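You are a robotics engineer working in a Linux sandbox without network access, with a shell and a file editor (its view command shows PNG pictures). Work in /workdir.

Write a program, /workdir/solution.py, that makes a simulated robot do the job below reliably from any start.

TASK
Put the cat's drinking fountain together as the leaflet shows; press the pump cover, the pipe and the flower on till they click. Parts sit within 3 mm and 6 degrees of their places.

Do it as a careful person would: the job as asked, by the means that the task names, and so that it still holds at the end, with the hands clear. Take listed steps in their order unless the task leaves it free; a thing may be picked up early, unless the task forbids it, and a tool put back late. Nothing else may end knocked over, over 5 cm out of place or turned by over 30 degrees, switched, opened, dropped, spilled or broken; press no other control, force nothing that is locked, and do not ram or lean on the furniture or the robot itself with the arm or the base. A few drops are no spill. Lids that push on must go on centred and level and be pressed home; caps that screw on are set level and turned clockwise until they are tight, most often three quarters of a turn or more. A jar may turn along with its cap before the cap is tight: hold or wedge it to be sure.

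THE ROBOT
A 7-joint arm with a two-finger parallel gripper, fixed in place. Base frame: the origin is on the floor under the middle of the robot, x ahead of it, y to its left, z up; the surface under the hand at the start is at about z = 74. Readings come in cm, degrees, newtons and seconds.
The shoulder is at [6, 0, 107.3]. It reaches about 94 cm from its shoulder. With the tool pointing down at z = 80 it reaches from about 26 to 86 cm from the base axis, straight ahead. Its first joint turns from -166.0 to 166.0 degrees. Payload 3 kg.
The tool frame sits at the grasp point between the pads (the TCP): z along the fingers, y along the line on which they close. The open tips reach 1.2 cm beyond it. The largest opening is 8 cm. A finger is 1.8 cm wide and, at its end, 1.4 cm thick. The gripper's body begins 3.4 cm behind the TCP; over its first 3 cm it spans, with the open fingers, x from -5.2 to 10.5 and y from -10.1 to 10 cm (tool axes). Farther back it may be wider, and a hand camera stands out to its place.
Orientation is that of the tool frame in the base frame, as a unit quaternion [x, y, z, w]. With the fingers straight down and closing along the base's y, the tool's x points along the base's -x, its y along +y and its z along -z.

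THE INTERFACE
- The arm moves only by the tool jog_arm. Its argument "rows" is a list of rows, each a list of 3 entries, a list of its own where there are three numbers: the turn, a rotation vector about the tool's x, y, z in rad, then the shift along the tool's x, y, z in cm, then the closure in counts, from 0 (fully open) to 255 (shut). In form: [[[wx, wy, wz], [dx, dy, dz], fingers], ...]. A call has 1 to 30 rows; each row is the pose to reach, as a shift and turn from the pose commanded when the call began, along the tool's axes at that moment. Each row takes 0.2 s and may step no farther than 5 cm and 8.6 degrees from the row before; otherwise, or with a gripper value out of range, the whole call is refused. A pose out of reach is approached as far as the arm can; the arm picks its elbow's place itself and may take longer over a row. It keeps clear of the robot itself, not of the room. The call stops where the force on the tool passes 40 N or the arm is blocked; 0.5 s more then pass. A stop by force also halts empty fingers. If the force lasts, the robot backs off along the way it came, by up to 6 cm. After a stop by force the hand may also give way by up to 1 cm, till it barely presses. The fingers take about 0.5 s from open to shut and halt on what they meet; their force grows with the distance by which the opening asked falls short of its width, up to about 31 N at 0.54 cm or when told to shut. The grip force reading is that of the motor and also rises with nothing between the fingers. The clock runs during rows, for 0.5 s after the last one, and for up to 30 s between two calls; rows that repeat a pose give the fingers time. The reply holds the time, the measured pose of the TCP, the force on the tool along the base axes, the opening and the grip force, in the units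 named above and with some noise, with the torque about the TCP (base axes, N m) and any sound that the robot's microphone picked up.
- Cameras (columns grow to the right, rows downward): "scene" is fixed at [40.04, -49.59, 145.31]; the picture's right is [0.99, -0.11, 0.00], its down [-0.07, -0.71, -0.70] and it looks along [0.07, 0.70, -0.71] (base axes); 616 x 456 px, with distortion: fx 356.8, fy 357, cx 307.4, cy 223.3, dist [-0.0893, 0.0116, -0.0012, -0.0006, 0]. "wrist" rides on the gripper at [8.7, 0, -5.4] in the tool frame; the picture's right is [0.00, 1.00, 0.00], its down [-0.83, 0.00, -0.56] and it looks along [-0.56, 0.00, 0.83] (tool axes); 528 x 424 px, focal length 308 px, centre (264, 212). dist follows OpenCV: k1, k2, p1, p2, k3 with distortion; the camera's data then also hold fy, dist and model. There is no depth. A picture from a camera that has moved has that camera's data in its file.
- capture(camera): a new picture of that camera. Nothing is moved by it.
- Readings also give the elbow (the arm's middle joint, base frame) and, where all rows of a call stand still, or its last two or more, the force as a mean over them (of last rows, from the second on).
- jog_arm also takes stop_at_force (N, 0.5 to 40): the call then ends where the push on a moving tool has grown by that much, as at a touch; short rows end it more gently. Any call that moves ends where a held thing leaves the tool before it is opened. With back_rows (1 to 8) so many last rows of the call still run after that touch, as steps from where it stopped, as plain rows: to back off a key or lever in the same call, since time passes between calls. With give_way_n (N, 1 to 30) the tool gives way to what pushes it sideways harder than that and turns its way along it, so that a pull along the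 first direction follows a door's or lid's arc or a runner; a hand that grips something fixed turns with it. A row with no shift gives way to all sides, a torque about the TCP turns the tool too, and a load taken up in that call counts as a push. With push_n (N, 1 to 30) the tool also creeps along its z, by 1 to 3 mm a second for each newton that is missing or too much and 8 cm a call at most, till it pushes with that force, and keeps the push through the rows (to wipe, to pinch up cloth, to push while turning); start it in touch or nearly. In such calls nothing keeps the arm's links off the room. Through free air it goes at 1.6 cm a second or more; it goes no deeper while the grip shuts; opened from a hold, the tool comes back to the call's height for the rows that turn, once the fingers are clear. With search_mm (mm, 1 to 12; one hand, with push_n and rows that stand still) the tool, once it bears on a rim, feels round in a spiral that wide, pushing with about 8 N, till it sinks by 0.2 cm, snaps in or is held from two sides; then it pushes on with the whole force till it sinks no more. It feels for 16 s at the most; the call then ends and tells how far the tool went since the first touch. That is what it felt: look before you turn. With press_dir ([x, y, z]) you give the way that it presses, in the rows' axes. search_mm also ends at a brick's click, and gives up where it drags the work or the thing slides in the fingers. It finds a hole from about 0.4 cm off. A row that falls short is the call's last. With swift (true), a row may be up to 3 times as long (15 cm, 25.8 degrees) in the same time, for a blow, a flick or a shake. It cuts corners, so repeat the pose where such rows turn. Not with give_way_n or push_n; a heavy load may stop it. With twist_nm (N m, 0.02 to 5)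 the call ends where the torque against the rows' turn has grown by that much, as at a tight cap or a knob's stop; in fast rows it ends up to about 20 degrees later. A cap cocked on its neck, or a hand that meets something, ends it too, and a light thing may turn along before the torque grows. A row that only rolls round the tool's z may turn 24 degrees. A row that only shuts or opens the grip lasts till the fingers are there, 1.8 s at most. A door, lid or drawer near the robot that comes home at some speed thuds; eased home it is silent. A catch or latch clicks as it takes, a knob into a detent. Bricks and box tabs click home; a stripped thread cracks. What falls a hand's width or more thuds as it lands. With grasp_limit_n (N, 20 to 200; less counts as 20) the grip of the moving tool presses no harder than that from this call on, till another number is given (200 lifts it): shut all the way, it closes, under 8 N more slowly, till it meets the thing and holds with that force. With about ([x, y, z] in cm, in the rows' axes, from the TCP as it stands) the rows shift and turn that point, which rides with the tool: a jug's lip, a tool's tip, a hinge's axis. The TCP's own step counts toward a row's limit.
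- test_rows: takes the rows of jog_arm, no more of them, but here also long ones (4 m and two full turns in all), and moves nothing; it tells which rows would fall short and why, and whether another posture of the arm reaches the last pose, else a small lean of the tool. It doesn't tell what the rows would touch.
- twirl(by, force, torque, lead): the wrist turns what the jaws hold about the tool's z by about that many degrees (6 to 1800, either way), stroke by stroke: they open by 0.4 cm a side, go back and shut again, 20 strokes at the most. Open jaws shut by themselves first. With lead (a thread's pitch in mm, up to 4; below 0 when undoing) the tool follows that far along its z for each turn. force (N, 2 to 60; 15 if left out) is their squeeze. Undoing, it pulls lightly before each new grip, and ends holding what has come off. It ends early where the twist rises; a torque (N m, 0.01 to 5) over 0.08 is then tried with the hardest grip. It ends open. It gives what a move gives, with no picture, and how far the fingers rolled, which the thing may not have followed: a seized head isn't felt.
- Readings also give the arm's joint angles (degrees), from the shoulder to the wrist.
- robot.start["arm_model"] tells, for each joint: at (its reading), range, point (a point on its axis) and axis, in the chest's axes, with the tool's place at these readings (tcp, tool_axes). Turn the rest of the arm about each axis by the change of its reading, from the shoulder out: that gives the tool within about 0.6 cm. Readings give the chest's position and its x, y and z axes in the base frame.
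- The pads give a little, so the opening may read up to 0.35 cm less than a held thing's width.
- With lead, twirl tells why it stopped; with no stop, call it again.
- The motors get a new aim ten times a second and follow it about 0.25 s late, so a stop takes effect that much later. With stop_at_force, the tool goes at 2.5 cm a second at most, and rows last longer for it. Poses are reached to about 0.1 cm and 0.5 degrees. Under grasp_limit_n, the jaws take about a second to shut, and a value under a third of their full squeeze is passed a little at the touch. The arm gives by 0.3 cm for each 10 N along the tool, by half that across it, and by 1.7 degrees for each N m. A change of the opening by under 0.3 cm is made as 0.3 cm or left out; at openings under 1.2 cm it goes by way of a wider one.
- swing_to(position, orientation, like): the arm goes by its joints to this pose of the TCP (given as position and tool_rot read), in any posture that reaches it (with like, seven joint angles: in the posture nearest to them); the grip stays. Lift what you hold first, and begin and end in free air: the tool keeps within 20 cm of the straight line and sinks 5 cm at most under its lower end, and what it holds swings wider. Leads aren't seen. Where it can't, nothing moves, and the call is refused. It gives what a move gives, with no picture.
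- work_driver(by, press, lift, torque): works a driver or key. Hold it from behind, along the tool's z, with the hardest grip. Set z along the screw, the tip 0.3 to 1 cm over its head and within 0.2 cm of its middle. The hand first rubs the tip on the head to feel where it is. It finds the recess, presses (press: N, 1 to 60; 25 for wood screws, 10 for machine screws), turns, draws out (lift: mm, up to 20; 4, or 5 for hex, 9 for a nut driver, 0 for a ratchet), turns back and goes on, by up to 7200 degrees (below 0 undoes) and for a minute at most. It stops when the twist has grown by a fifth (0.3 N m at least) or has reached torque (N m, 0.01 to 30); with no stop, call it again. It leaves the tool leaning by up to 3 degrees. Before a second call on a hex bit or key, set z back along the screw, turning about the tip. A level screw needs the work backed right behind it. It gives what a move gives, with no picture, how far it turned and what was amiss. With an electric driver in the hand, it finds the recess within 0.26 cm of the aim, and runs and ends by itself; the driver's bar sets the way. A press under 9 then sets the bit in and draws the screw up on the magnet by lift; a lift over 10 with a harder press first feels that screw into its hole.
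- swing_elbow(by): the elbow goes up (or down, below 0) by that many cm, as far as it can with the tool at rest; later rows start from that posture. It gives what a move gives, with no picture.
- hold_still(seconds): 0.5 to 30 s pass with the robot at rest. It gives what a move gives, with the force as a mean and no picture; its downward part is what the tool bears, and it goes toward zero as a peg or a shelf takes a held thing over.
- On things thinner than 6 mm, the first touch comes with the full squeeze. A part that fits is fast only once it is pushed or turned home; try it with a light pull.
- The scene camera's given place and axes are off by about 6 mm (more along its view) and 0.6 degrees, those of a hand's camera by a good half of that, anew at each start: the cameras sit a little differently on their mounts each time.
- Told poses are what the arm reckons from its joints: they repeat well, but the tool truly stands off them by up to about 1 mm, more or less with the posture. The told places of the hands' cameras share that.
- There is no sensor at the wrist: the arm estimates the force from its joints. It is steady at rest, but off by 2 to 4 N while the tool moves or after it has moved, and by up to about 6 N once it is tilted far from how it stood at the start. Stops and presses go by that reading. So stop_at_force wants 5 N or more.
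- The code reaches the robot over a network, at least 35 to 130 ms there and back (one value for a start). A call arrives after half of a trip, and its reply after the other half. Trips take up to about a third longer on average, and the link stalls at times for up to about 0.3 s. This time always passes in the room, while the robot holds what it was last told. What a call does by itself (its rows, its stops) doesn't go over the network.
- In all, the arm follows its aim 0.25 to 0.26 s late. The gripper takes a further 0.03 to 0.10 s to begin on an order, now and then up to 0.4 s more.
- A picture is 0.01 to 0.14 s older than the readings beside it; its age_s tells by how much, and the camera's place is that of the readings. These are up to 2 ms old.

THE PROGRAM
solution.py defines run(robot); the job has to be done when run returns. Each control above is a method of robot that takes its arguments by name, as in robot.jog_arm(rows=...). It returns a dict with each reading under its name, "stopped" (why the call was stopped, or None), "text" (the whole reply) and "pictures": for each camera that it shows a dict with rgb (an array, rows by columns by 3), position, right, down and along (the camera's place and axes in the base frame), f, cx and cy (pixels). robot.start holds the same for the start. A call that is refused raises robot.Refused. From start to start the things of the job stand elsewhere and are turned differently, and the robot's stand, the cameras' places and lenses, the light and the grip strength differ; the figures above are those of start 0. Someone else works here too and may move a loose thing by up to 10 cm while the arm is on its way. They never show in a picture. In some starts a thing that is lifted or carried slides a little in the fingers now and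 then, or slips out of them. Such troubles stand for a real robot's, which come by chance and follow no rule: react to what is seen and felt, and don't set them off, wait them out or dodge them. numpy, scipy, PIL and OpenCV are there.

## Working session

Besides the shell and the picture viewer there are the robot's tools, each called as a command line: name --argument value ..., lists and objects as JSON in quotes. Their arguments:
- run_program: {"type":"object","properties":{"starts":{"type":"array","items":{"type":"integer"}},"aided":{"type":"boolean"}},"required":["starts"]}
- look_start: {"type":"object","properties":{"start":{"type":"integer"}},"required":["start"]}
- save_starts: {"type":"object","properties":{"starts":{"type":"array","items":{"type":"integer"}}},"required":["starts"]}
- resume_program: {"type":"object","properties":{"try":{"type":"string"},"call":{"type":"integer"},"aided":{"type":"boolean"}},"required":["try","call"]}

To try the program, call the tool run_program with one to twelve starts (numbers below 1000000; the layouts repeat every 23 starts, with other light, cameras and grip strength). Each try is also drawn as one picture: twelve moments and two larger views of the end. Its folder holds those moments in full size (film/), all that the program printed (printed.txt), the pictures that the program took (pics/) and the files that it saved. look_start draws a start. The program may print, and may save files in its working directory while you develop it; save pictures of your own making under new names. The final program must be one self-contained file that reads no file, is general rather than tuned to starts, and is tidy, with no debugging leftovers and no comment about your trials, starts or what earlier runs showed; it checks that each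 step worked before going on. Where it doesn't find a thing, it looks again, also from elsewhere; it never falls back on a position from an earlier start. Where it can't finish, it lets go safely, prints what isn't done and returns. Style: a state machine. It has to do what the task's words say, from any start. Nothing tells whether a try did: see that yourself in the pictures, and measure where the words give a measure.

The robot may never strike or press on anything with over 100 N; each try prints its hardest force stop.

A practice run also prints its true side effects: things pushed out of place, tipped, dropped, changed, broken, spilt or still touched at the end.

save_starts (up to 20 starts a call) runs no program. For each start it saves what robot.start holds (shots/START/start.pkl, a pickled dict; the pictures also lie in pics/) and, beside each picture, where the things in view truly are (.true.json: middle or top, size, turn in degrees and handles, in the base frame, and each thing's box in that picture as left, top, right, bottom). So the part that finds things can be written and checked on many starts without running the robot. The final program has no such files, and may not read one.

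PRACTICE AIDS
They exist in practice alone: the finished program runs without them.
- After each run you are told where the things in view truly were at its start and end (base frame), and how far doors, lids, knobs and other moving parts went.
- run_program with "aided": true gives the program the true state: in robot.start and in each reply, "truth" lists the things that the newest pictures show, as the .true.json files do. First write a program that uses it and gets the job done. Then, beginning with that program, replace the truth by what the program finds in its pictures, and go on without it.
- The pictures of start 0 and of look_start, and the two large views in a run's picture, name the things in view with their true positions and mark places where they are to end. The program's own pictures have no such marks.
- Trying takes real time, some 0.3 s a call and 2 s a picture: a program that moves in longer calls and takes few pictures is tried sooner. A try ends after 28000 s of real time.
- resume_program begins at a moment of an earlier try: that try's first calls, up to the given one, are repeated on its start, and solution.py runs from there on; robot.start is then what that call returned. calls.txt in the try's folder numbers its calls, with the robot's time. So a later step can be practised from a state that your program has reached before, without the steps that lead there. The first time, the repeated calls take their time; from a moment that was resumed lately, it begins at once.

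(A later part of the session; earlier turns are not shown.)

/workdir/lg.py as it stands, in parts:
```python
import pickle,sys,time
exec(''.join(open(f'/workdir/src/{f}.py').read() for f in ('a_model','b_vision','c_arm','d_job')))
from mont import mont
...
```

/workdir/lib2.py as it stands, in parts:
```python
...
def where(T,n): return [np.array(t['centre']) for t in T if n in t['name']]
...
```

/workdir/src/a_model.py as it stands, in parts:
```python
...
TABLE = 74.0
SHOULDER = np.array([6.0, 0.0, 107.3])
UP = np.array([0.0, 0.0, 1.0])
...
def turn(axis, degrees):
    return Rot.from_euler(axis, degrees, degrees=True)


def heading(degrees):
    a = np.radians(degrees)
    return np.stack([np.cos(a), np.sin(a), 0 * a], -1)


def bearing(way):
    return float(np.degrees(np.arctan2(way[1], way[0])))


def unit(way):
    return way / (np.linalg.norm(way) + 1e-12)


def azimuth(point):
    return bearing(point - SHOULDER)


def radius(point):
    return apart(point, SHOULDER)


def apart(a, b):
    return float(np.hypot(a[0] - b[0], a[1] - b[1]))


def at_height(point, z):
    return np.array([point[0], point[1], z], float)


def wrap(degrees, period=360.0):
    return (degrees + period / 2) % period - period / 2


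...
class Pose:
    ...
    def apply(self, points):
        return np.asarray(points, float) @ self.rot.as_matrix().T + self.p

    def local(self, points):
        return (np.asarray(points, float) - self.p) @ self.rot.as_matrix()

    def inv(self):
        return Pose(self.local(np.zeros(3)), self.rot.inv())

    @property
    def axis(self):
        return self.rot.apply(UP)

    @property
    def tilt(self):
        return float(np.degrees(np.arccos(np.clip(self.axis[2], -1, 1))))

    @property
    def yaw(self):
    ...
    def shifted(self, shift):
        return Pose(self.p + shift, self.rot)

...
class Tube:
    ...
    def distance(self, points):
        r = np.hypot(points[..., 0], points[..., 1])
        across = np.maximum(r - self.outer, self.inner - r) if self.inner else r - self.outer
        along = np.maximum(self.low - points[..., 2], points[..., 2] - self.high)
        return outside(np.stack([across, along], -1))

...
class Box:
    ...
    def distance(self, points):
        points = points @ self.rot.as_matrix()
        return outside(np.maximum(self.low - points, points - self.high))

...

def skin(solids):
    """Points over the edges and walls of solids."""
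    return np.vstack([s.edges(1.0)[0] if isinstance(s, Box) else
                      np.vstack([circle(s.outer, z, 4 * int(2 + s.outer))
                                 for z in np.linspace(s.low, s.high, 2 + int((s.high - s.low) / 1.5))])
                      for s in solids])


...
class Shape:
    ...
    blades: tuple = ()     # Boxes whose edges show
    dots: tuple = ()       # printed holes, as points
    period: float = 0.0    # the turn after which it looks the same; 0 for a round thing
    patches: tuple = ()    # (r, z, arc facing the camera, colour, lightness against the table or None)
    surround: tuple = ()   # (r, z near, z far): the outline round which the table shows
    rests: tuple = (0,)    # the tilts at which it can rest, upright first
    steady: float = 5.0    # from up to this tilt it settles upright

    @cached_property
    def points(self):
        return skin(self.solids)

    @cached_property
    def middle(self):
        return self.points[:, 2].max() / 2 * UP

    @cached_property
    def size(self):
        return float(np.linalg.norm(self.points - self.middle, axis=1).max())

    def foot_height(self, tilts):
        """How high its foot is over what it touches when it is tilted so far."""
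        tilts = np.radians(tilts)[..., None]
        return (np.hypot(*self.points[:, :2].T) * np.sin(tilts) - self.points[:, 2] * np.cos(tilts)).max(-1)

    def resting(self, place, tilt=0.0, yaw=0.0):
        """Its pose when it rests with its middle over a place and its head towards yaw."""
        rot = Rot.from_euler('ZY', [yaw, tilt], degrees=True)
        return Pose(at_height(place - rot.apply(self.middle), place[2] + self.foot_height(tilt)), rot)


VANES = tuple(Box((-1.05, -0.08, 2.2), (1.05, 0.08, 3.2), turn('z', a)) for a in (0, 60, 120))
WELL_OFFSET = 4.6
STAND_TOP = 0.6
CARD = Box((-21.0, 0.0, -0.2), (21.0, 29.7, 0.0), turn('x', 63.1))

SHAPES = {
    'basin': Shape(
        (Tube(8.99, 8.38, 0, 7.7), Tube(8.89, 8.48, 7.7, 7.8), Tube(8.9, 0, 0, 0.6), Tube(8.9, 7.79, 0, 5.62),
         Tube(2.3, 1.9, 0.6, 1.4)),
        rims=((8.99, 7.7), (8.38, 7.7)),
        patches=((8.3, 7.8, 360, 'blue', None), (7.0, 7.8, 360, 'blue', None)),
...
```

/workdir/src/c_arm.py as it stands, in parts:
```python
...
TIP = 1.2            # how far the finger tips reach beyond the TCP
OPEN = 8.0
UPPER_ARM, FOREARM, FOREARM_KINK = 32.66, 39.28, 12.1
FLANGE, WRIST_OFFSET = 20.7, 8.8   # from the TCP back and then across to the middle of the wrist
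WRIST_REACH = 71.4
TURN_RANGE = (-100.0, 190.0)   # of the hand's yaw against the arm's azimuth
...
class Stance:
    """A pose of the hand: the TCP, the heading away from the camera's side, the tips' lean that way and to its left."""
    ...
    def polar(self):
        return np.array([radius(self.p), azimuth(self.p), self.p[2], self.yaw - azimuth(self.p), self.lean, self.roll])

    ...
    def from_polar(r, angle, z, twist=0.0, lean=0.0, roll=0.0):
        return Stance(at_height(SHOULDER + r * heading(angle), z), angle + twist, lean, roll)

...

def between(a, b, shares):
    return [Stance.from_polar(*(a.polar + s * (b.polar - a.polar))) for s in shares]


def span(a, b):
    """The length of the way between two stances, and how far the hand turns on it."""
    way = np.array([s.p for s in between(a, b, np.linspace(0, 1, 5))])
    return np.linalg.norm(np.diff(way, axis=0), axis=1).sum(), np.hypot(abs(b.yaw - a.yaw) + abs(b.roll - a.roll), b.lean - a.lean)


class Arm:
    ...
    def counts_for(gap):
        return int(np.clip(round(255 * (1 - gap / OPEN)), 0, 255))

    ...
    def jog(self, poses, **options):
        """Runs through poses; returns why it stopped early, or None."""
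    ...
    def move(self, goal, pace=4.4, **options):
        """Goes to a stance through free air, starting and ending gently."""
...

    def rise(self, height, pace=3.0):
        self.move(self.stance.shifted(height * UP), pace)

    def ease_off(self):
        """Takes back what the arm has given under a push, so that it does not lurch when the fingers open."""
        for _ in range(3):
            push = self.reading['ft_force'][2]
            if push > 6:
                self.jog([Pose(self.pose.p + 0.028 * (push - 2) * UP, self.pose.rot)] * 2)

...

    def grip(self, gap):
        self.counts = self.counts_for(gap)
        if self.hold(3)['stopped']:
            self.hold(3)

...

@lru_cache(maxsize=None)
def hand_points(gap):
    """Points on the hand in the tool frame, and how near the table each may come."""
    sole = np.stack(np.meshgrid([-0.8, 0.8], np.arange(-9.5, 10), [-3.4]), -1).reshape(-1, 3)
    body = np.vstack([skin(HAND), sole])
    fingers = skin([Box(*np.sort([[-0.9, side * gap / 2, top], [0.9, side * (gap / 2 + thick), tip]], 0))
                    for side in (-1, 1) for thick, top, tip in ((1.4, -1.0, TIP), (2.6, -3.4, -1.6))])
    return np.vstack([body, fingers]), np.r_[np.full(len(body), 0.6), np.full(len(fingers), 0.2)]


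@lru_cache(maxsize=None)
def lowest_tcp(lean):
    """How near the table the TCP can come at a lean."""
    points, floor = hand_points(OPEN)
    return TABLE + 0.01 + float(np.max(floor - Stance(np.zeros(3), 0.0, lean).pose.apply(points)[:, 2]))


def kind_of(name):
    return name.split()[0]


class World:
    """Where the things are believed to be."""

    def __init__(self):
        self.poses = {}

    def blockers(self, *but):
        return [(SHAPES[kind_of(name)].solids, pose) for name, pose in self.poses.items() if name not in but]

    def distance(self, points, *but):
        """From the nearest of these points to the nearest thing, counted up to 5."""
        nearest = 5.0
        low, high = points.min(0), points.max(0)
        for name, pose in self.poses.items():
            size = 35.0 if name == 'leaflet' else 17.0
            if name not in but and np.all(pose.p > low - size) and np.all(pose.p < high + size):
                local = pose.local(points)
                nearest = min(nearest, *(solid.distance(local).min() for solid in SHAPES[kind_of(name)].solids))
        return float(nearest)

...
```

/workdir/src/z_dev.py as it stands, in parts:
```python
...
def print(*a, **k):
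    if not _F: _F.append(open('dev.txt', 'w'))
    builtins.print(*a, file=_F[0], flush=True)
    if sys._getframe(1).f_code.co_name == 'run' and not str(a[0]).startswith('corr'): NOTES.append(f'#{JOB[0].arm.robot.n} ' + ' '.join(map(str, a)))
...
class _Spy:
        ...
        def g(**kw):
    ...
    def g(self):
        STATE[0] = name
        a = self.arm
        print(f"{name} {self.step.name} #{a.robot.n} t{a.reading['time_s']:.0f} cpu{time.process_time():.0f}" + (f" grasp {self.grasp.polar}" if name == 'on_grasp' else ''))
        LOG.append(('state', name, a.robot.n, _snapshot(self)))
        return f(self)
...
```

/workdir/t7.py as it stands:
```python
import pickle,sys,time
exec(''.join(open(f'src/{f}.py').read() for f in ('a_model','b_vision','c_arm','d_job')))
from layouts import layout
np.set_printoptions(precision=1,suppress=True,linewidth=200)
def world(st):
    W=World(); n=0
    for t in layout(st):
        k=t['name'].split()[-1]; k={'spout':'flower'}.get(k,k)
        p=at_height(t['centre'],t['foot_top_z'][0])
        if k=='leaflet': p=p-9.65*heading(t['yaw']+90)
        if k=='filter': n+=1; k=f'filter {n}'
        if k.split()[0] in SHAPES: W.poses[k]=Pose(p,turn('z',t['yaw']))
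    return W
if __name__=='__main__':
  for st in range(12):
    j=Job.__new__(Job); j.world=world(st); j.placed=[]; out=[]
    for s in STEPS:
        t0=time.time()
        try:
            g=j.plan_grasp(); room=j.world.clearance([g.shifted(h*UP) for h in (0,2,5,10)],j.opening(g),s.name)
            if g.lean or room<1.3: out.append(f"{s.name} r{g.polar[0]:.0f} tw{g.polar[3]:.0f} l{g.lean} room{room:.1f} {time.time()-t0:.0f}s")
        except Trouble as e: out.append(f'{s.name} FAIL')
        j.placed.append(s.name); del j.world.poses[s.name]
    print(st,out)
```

View /workdir/pics/m.png

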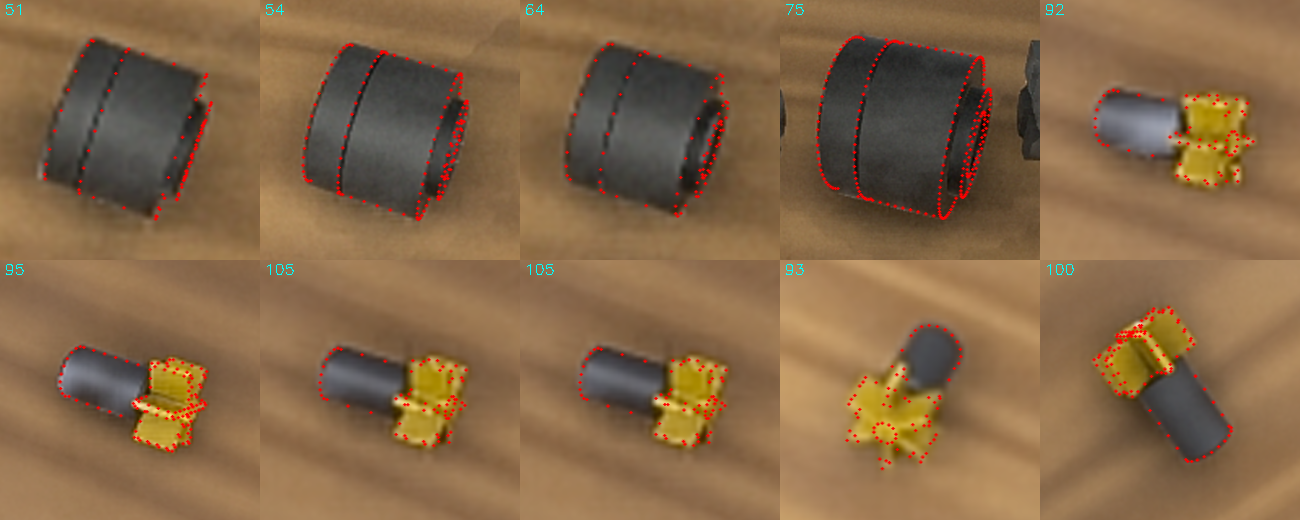

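```bash
cd /workdir; python - <<'EOF'
s=open('src/c_arm.py').read()
i=s.index("    @property\n    def reachable(self):"); j=s.index("def between(")
s=s[:i]+'''    @cached_property
    def posture(self):
        """With the elbow up: the elbow, the middle of the wrist, the wrist's bend, and the hand's turn on it."""
        axis = self.pose.axis
        flange = self.p - FLANGE * axis
        across = unit(np.cross(axis, heading(azimuth(flange) + 90)))
        for _ in range(3):
            wrist = flange - WRIST_OFFSET * across
            out, length = heading(azimuth(wrist)), np.linalg.norm(wrist - SHOULDER)
            slope = np.arctan2(radius(wrist), SHOULDER[2] - wrist[2]) - np.arccos(
                np.clip((FOREARM ** 2 + length ** 2 - UPPER_ARM ** 2) / (2 * FOREARM * length), -1, 1))
            elbow = wrist - FOREARM * (np.sin(slope) * out - np.cos(slope) * UP)
            slope -= np.radians(FOREARM_KINK)
            bend = np.degrees(slope - np.arctan2(axis @ out, -axis[2]))
            if bend > 6:
                forearm = np.sin(slope) * out - np.cos(slope) * UP
                across = unit(forearm - (forearm @ axis) * axis)
        local = self.pose.rot.inv().apply(across)
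        return elbow, wrist, bend, bearing([-local[0], -local[1]])

    @cached_property
    def reachable(self):
        """Whether the arm gets there without stretching out, or bending or turning its wrist too far."""
        _, wrist, bend, twist = self.posture
        sideways = abs(np.degrees(np.arcsin(self.pose.axis @ heading(azimuth(wrist) + 90))))
        return (22 < np.linalg.norm(wrist - SHOULDER) <= WRIST_REACH
                and TURN_RANGE[0] <= self.polar[3] <= TURN_RANGE[1]
                and TURN_RANGE[0] <= self.polar[3] + wrap(twist - self.polar[3]) <= TURN_RANGE[1]
                and (bend > 6 or (bend > -22 and sideways < 5) or (bend > -8 and sideways > 25)))


'''+s[j:]
s=s.replace('''    return np.linalg.norm(np.diff(way, axis=0), axis=1).sum(), np.hypot(abs(b.yaw - a.yaw) + abs(b.roll - a.roll), b.lean - a.lean)
''','''    angle = np.hypot(abs(b.yaw - a.yaw) + abs(b.roll - a.roll), b.lean - a.lean)
    return np.linalg.norm(np.diff(way, axis=0), axis=1).sum(), angle


def along(route):
    """Closely spaced stances on a route, without its start."""
    return [s for a, b in zip(route, route[1:])
            for s in between(a, b, np.linspace(0, 1, 2 + int(np.dot(span(a, b), [0.6, 0.12])))[1:])]


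def highest(stance, z):
    """The stance raised towards a height as far as the arm reaches."""
    return next((s for s in map(stance.at_height, np.arange(z, stance.p[2], -1.5)) if s.reachable), stance)
''')
s=s.replace('''    def rise(self, height, pace=3.0):
        self.move(self.stance.shifted(height * UP), pace)
''','''    def rise(self, height, pace=3.0):
        self.move(highest(self.stance, self.pose.p[2] + height), pace)
''')
s=s.replace('''    def grip(self, gap):
        self.counts = self.counts_for(gap)
''','''    def spread(self, gap):
        """Sets the opening that the fingers take during the next move."""
        self.counts = self.counts_for(gap)

    def grip(self, gap):
        self.spread(gap)
''')
s=s.replace("self.jog([Pose(self.pose.p + 0.028 * (push - 2) * UP, self.pose.rot)] * 2)","self.jog([self.pose.shifted(0.028 * (push - 2) * UP)] * 2)")
i=s.index("def skin(solids):"); j=s.index("@lru_cache(maxsize=None)\ndef hand_points")
s=s[:i].rstrip()+"\nARM_RADIUS = 6.8\n\n\n"+s[j:]
i=s.index("@lru_cache(maxsize=None)\ndef lowest_tcp")
s=s[:i]+'''@lru_cache(maxsize=None)
def lowest_tcp(lean, roll=0.0, gap=OPEN):
    """How near the table the TCP can come at a lean and a roll."""
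    points, floor = hand_points(gap)
    return TABLE + 0.01 + float(np.max(floor - Stance(np.zeros(3), 0.0, lean, roll).pose.apply(points)[:, 2]))


def kind_of(name):
    return name.split()[0]


class World:
    """Where the things are believed to be."""

    def __init__(self, poses=()):
        self.poses = dict(poses)

    def without(self, *names):
        return World((name, pose) for name, pose in self.poses.items() if name not in names)

    @property
    def blockers(self):
        return [(SHAPES[kind_of(name)].solids, pose) for name, pose in self.poses.items()]

    def distances(self, points, limit=5.0):
        """From each point to the nearest thing, counted up to a limit."""
        nearest = np.full(len(points), limit)
        for name, pose in self.poses.items():
            shape = SHAPES[kind_of(name)]
            local = pose.local(points)
            near = np.linalg.norm(local - shape.middle, axis=1) < shape.size + limit
            if near.any():
                nearest[near] = np.min([nearest[near], *(solid.distance(local[near]) for solid in shape.solids)], 0)
        return nearest

    def clearance(self, stances, gap, load=None):
        """How near the hand, the arm and what they carry come to any thing; negative if a stance is impossible."""
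        if not all(s.reachable for s in stances):
            return -1.0
        points, floor = hand_points(round(gap, 1))
        hand = np.array([s.pose.apply(points) for s in stances])
        forearm = np.vstack([np.linspace(*s.posture[:2], 6)[2:] for s in stances])
        if np.any(hand[..., 2] < TABLE + floor) or forearm[:, 2].min() < TABLE + ARM_RADIUS + 0.5:
            return -1.0
        carried = [s.pose.apply(load) for s in stances] if load is not None else []
        return float(min(self.distances(np.vstack([*hand, *carried])).min(),
                         self.distances(forearm, ARM_RADIUS + 5).min() - ARM_RADIUS))
'''
open('src/c_arm.py','w').write(s)
EOF
cat > src/d_plan.py <<'EOF'


# ---------------------------------------------------------------- the parts, and how to take and put down each

@dataclass(frozen=True)
class Part:
    name: str
    onto: str       # the thing on which it is centred
    seat: float     # the height of its foot over the table when it is home
    entry: float    # the height of its foot when it can first meet something
    tips: float     # how far over its foot the tips of an upright hand take it
    width: float    # between the fingers there
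    hold: float     # how far over its foot a leaning hand takes it
    clicks: bool = False
    soft: bool = False
    reversible: bool = False   # both its ends are alike

    @property
    def kind(self):
        return kind_of(self.name)

    @property
    def shape(self):
        return SHAPES[self.kind]

    @property
    def wide(self):
        return self.shape.size > OPEN / 2


PARTS = (
    Part('pump', 'basin', 0.6, 1.4, 2.3, 3.55, 2.2),
    Part('impeller', 'pump', 1.6, 3.8, 2.3, 2.05, 2.7),
    Part('cover', 'pump', 3.4, 4.8, 0.7, 3.6, 1.4, clicks=True),
    Part('ring', 'cover', 1.4, 6.5, 1.45, 5.6, 1.4, soft=True, reversible=True),
    Part('pipe', 'cover', 5.3, 6.5, 4.2, 1.6, 5.2, clicks=True, reversible=True),
    Part('tray', 'pipe', 5.6, 11.5, 1.3, 2.75, 1.7),
    Part('filter 1', 'tray', 6.0, 7.8, 0.85, 4.35, 1.1),
    Part('filter 2', 'tray', 6.0, 7.8, 0.85, 4.35, 1.1),
    Part('dish', 'pipe', 7.2, 11.5, 1.7, 3.0, 2.4),
    Part('flower', 'pipe', 10.3, 11.5, 1.75, 2.25, 1.5, clicks=True),
)
LOOK_HEIGHT = 10.0
LOWEST_IN_BASIN = 78.55   # lower, the hand would rest on the rim
TWISTS = np.arange(TURN_RANGE[0] + 5, TURN_RANGE[1], 5.0)
GRASP_LEANS = (0, 8, 14, 20, 25, 28, -8, -14, -20, -26, -32, -38, -43, -47, -50)
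LANDING_LEANS = np.arange(-76.0, 50.0)


@dataclass(frozen=True)
class Grasp:
    stance: Stance
    width: float
    opening: float
    regrasps: int   # how often the part has to be put down and taken again before it can be fitted


@dataclass(frozen=True)
class Landing:
    rest: int       # which of the shape's rests the part falls into
    lean: float
    tcp_height: float


def squared(held, shape):
    """A part's pose in the tool frame once the fingers have closed on it and turned it flat against them."""
    axis = held.axis
    flat = unit(axis * ([1, 0, 1] if abs(axis[1]) < 0.71 else [0, 1, 0]))
    rot = Rot.from_rotvec(unit(np.cross(axis, flat)) * np.arccos(np.clip(axis @ flat, -1, 1))) * held.rot
    return Pose(held.apply(shape.middle) * [1, 0, 1] - rot.apply(shape.middle), rot)


def plan_landing(shape, held):
    """The lean that puts a held part down in the best rest that the table leaves the hand room for, or None."""
    downs = np.c_[-np.sin(np.radians(LANDING_LEANS)), 0 * LANDING_LEANS, np.cos(np.radians(LANDING_LEANS))]
    downs[:, 0] *= -1
    tilts = np.degrees(np.arccos(np.clip(-downs @ held.axis, -1, 1)))
    touching = TABLE + shape.foot_height(tilts) + downs @ held.p
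    heights = np.maximum(touching, [lowest_tcp(lean) for lean in LANDING_LEANS])
    for i, rest in enumerate(shape.rests):
        leeway = shape.steady if i == 0 else 22.0
        misfit = np.maximum(abs(tilts - rest) / leeway, (heights - touching) / (leeway / 30))
        if misfit.min() <= 1:
            best = np.argmin(np.where(misfit <= 1, misfit + abs(LANDING_LEANS) / 300, np.inf))
            return Landing(i, LANDING_LEANS[best], heights[best])
    return None


def hand_turns(pose, thorough):
    """Orientations in which to try the hand on a part, as (cost, twist, lean, roll), plainest first."""
    if pose.tilt < 15 or pose.tilt > 165:
        twists = [(0.0, twist) for twist in TWISTS[::1 if thorough else 6]]
    else:
        middle = np.mean(TURN_RANGE)
        twists = [(abs(skew) / 40, middle + wrap(bearing(pose.axis) + side + skew - azimuth(pose.p) - middle))
                  for side in (0, 90, 180, 270) for skew in ((0, -12, 12, -24, 24, -36, 36) if thorough else (0,))]
    return sorted((cost + abs(twist) / 400 + abs(lean) / 90 + abs(roll) / 8, twist, lean, roll)
                  for cost, twist in twists for lean in GRASP_LEANS
                  for roll in ((0, -6, 6, -12, 12) if thorough else (0,)))


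def grasps(part, pose, twist, lean, roll):
    """The ways of taking a part with the hand so turned."""
    shape, yaw = part.shape, azimuth(pose.p) + twist
    if pose.tilt < 15 and not lean and not roll:
        stance = Stance(pose.apply(part.tips * UP) + TIP * UP, yaw)
        if apart(pose.p, stance.p) < 0.8:
            lifted = pose.p[2] > TABLE + 0.3 and part.kind in ('pump', 'impeller', 'ring')
            yield Grasp(stance.at_height(max(stance.p[2], LOWEST_IN_BASIN)) if lifted else stance,
                        part.width, min(OPEN, part.width + 1.6), 0)
        return
    closing = heading(yaw + 90)
    ends = [pose] + [pose * Pose(2 * shape.middle, turn('x', 180))] * (part.reversible and pose.tilt > 15)
    for pose in ends:
        pad = pose.apply(shape.middle if abs(pose.axis @ closing) > 0.71 else
                         (part.hold if pose.tilt < 110 else 0.8) * UP)
        offsets = pose.apply(shape.points) - pad
        width = part.width if part.wide else 2 * abs(offsets[abs(offsets @ heading(yaw)) < 2.0] @ closing).max()
        opening = round(min(OPEN, width + 1.2), 1)
        stance = Stance(pad, yaw, lean, roll)
        stance = stance.shifted(-0.4 * stance.pose.axis)
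        stance = stance.at_height(max(stance.p[2], lowest_tcp(lean, roll, opening) + 0.8 * part.wide))
        touches = stance.pose.local([pad - width / 2 * closing, pad + width / 2 * closing])
        landing = plan_landing(shape, squared(stance.pose.inv() * pose, shape))
        if landing is not None and abs(touches[:, 0]).max() < 0.8 and touches[:, 2].max() < 1.0:
            yield Grasp(stance, width, opening, 1 + landing.rest)


def plan_grasp(others, part, pose, thorough=True):
    """The grasp that gets a part fitted soonest and has room to spare among the other things, or None."""
    best = (np.inf, None)
    for plain, *turns in hand_turns(pose, thorough):
        if plain >= best[0] - (pose.tilt > 15) * 1.2:
            break
        for grasp in grasps(part, pose, *turns):
            cost = plain + 1.2 * grasp.regrasps
            if cost < best[0] and grasp.stance.reachable:
                way = [grasp.stance.shifted(h * UP) for h in (0, 2, 5, LOOK_HEIGHT)]
                room = others.clearance(way, grasp.opening)
                cost += 1.5 * max(0.0, 1.3 - room) ** 2 + 0.1 * max(0.0, 2.5 - room)
                if room > 0.1 and cost < best[0]:
                    best = (cost, grasp)
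    return best[1]
EOF
cat > build.sh <<'EOF'
#!/bin/bash
cd /workdir
S="src/a_model.py src/b_vision.py src/c_arm.py src/d_plan.py src/e_job.py"
if [ "$1" = final ]; then cat $S > solution.py
else cat $S src/z_dev.py $1 > solution.py; fi
python -c "import solution" && wc -l solution.py
EOF
git -C /workdir status 2>/dev/null | head -1; rm src/d_job.py; touch src/e_job.py
sed -i "s/('a_model','b_vision','c_arm','d_job')/('a_model','b_vision','c_arm','d_plan','e_job')/" lg.py t7.py
cat > t12.py <<'EOF'
from lg import *
for tw,l in ((0,0),(90,0),(0,28),(180,-50),(90,-50),(90,28),(-90,-50),(-90,28),(180,-60),(0,-20),(45,-50),(135,-50)):
    s=Stance.from_polar(65,10,77,tw,l); e,w,b,t=s.posture; print(tw,l,s.reachable,e,w,round(b),round(t))
W=World()
for part in PARTS:
    for tilt in part.shape.rests:
        out=[]; t0=time.time()
        for r in (65,86):
          for yaw in ((0,45,90,135,180) if tilt%180 else (0,)):
            pose=part.shape.resting(np.array([6+r,0,74.]),tilt,yaw); g=plan_grasp(W,part,pose)
            if g is None: out.append(f'r{r}y{yaw}:none'); continue
            L=plan_landing(part.shape,squared(g.stance.pose.inv()*pose,part.shape))
            out.append(f'r{r}y{yaw}:n{g.regrasps} tw{g.stance.polar[3]:.0f} l{g.stance.lean} ro{g.stance.roll}>{L and int(L.lean)}')
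        print(part.name,tilt,f'{time.time()-t0:.0f}s',' | '.join(out))
EOF
python t12.py
```

```text
0 0 True [ 33.23   4.8  124.68] [61.35  9.76 97.7 ] 35 0
90 0 True [ 33.23   4.8  124.68] [61.35  9.76 97.7 ] 35 90
0 28 True [ 33.07   4.77 124.94] [52.79  8.25 91.15] -9 0
180 -50 False [ 35.45   5.19 120.42] [48.83  7.55 83.56] -42 -180
90 -50 True [ 33.91  10.85 120.34] [62.06 21.79 95.23] 51 42
90 28 True [ 34.3    2.34 123.44] [63.78  4.77 97.61] 40 125
-90 -50 True [ 35.94  -0.65 120.34] [66.14 -1.3  95.23] 51 -42
-90 28 False [ 33.39   7.48 123.44] [61.93 15.28 97.61] 40 -125
180 -60 False [ 36.63   5.4  117.27] [48.02  7.41 79.73] -55 -180
0 -20 True [ 35.73   5.24 119.77] [68.84 11.08 99.46] 67 0
45 -50 True [ 36.86  10.68 106.88] [72.54 23.02 96.03] 106 32
135 -50 False [ 33.72  11.07 120.55] [50.18 17.65 85.49] -18 136
pump 0 1s r65y0:n0 tw0 l0.0 ro0.0>0 | r86y0:n1 tw0 l25 ro0>25
pump 90 2s r65y0:n1 tw180 l20 ro0>-60 | r65y45:n1 tw44 l-43 ro0>36 | r65y90:n1 tw89 l-43 ro0>36 | r65y135:n1 tw-45 l20 ro0>-60 | r65y180:n1 tw-0 l20 ro0>-60 | r86y0:n2 tw0 l28 ro0>28 | r86y45:n2 tw135 l-43 ro0>0 | r86y90:n2 tw0 l25 ro0>0 | r86y135:n1 tw-33 l28 ro0>-57 | r86y180:n1 tw-0 l25 ro0>-58
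pump 180 3s r65y0:n2 tw0 l8 ro0>-62 | r86y0:n2 tw0 l25 ro0>-56
impeller 0 1s r65y0:n0 tw0 l0.0 ro0.0>0 | r86y0:n1 tw0 l25 ro0>25
impeller 80 2s r65y0:n1 tw180 l20 ro0>-59 | r65y45:n1 tw44 l-43 ro0>35 | r65y90:n1 tw89 l-43 ro0>35 | r65y135:n1 tw-46 l20 ro0>-59 | r65y180:n1 tw-0 l20 ro0>-59 | r86y0:n2 tw180 l-32 ro0>-32 | r86y45:n2 tw135 l-47 ro0>0 | r86y90:n2 tw0 l25 ro0>0 | r86y135:n1 tw-34 l28 ro0>-52 | r86y180:n1 tw-0 l20 ro0>-59
impeller 180 3s r65y0:n2 tw0 l25 ro0>-54 | r86y0:n2 tw0 l25 ro0>-54
cover 0 1s r65y0:n0 tw0 l0.0 ro0.0>0 | r86y0:n1 tw0 l25 ro0>25
cover 90 2s r65y0:n1 tw180 l25 ro0>-54 | r65y45:n1 tw45 l-47 ro0>32 | r65y90:n1 tw90 l-47 ro0>32 | r65y135:n1 tw123 l-47 ro0>32 | r65y180:n1 tw-0 l25 ro0>-54 | r86y0:n2 tw0 l25 ro0>25 | r86y45:n2 tw135 l-43 ro0>0 | r86y90:n2 tw0 l25 ro0>0 | r86y135:n1 tw135 l-47 ro0>32 | r86y180:n1 tw-0 l25 ro0>-54
cover 137 4s r65y0:n2 tw0 l0 ro0>33 | r65y45:n2 tw45 l0 ro0>33 | r65y90:n2 tw0 l14 ro0>-58 | r65y135:n2 tw-45 l0 ro0>-47 | r65y180:n2 tw-0 l0 ro0>-47 | r86y0:n2 tw180 l-26 ro0>-57 | r86y45:n2 tw-33 l28 ro0>-57 | r86y90:n2 tw0 l25 ro0>-55 | r86y135:n2 tw135 l-50 ro0>-3 | r86y180:n2 tw-0 l28 ro0>-19
ring 0 1s r65y0:n0 tw0 l0.0 ro0.0>0 | r86y0:n1 tw0 l25 ro0>25
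ring 90 1s r65y0:n1 tw0 l20 ro0>20 | r65y45:n1 tw45 l20 ro0>20 | r65y90:n1 tw90 l20 ro0>20 | r65y135:n1 tw-45 l20 ro0>-56 | r65y180:n1 tw-0 l20 ro0>-56 | r86y0:n1 tw0 l25 ro0>25 | r86y45:n1 tw33 l28 ro0>28 | r86y90:n2 tw0 l25 ro0>0 | r86y135:n1 tw-33 l28 ro0>-53 | r86y180:n1 tw-0 l25 ro0>-54
pipe 0 1s r65y0:n0 tw0 l0.0 ro0.0>0 | r86y0:n1 tw0 l25 ro0>25
pipe 90 1s r65y0:n1 tw0 l14 ro0>14 | r65y45:n1 tw46 l14 ro0>14 | r65y90:n1 tw92 l14 ro0>14 | r65y135:n1 tw-46 l14 ro0>-76 | r65y180:n1 tw-0 l14 ro0>-76 | r86y0:n1 tw0 l20 ro0>20 | r86y45:n1 tw46 l28 ro0>28 | r86y90:n2 tw-0 l25 ro0>0 | r86y135:n1 tw-46 l28 ro0>-62 | r86y180:n1 tw-0 l20 ro0>-70
tray 0 1s r65y0:n0 tw0 l0.0 ro0.0>0 | r86y0:n1 tw0 l25 ro0>25
filter 1 0 1s r65y0:n0 tw0 l0.0 ro0.0>0 | r86y0:n1 tw0 l25 ro0>25
filter 1 90 2s r65y0:n1 tw180 l25 ro0>-52 | r65y45:n1 tw45 l-43 ro0>32 | r65y90:n1 tw89 l-43 ro0>32 | r65y135:n1 tw123 l-47 ro0>31 | r65y180:n1 tw-0 l25 ro0>-52 | r86y0:n2 tw0 l25 ro0>25 | r86y45:n2 tw135 l-43 ro0>0 | r86y90:n2 tw-0 l25 ro0>0 | r86y135:n1 tw-33 l28 ro0>-51 | r86y180:n1 tw-0 l25 ro0>-52
filter 2 0 1s r65y0:n0 tw0 l0.0 ro0.0>0 | r86y0:n1 tw0 l25 ro0>25
filter 2 90 2s r65y0:n1 tw180 l25 ro0>-52 | r65y45:n1 tw45 l-43 ro0>32 | r65y90:n1 tw89 l-43 ro0>32 | r65y135:n1 tw123 l-47 ro0>31 | r65y180:n1 tw-0 l25 ro0>-52 | r86y0:n2 tw0 l25 ro0>25 | r86y45:n2 tw135 l-43 ro0>0 | r86y90:n2 tw-0 l25 ro0>0 | r86y135:n1 tw-33 l28 ro0>-51 | r86y180:n1 tw-0 l25 ro0>-52
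dish 0 1s r65y0:n0 tw0 l0.0 ro0.0>0 | r86y0:n1 tw0 l25 ro0>25
flower 0 1s r65y0:n0 tw0 l0.0 ro0.0>0 | r86y0:n1 tw0 l25 ro0>25
flower 44 1s r65y0:n1 tw0 l-8 ro0>30 | r65y45:n1 tw-45 l0 ro0>0 | r65y90:n1 tw-0 l0 ro0>0 | r65y135:n1 tw-45 l0 ro0>-44 | r65y180:n1 tw-0 l0 ro0>-44 | r86y0:n2 tw0 l25 ro0>25 | r86y45:n1 tw135 l-47 ro0>-47 | r86y90:n1 tw-0 l25 ro0>25 | r86y135:n1 tw135 l-43 ro0>1 | r86y180:n1 tw-0 l25 ro0>-19
```

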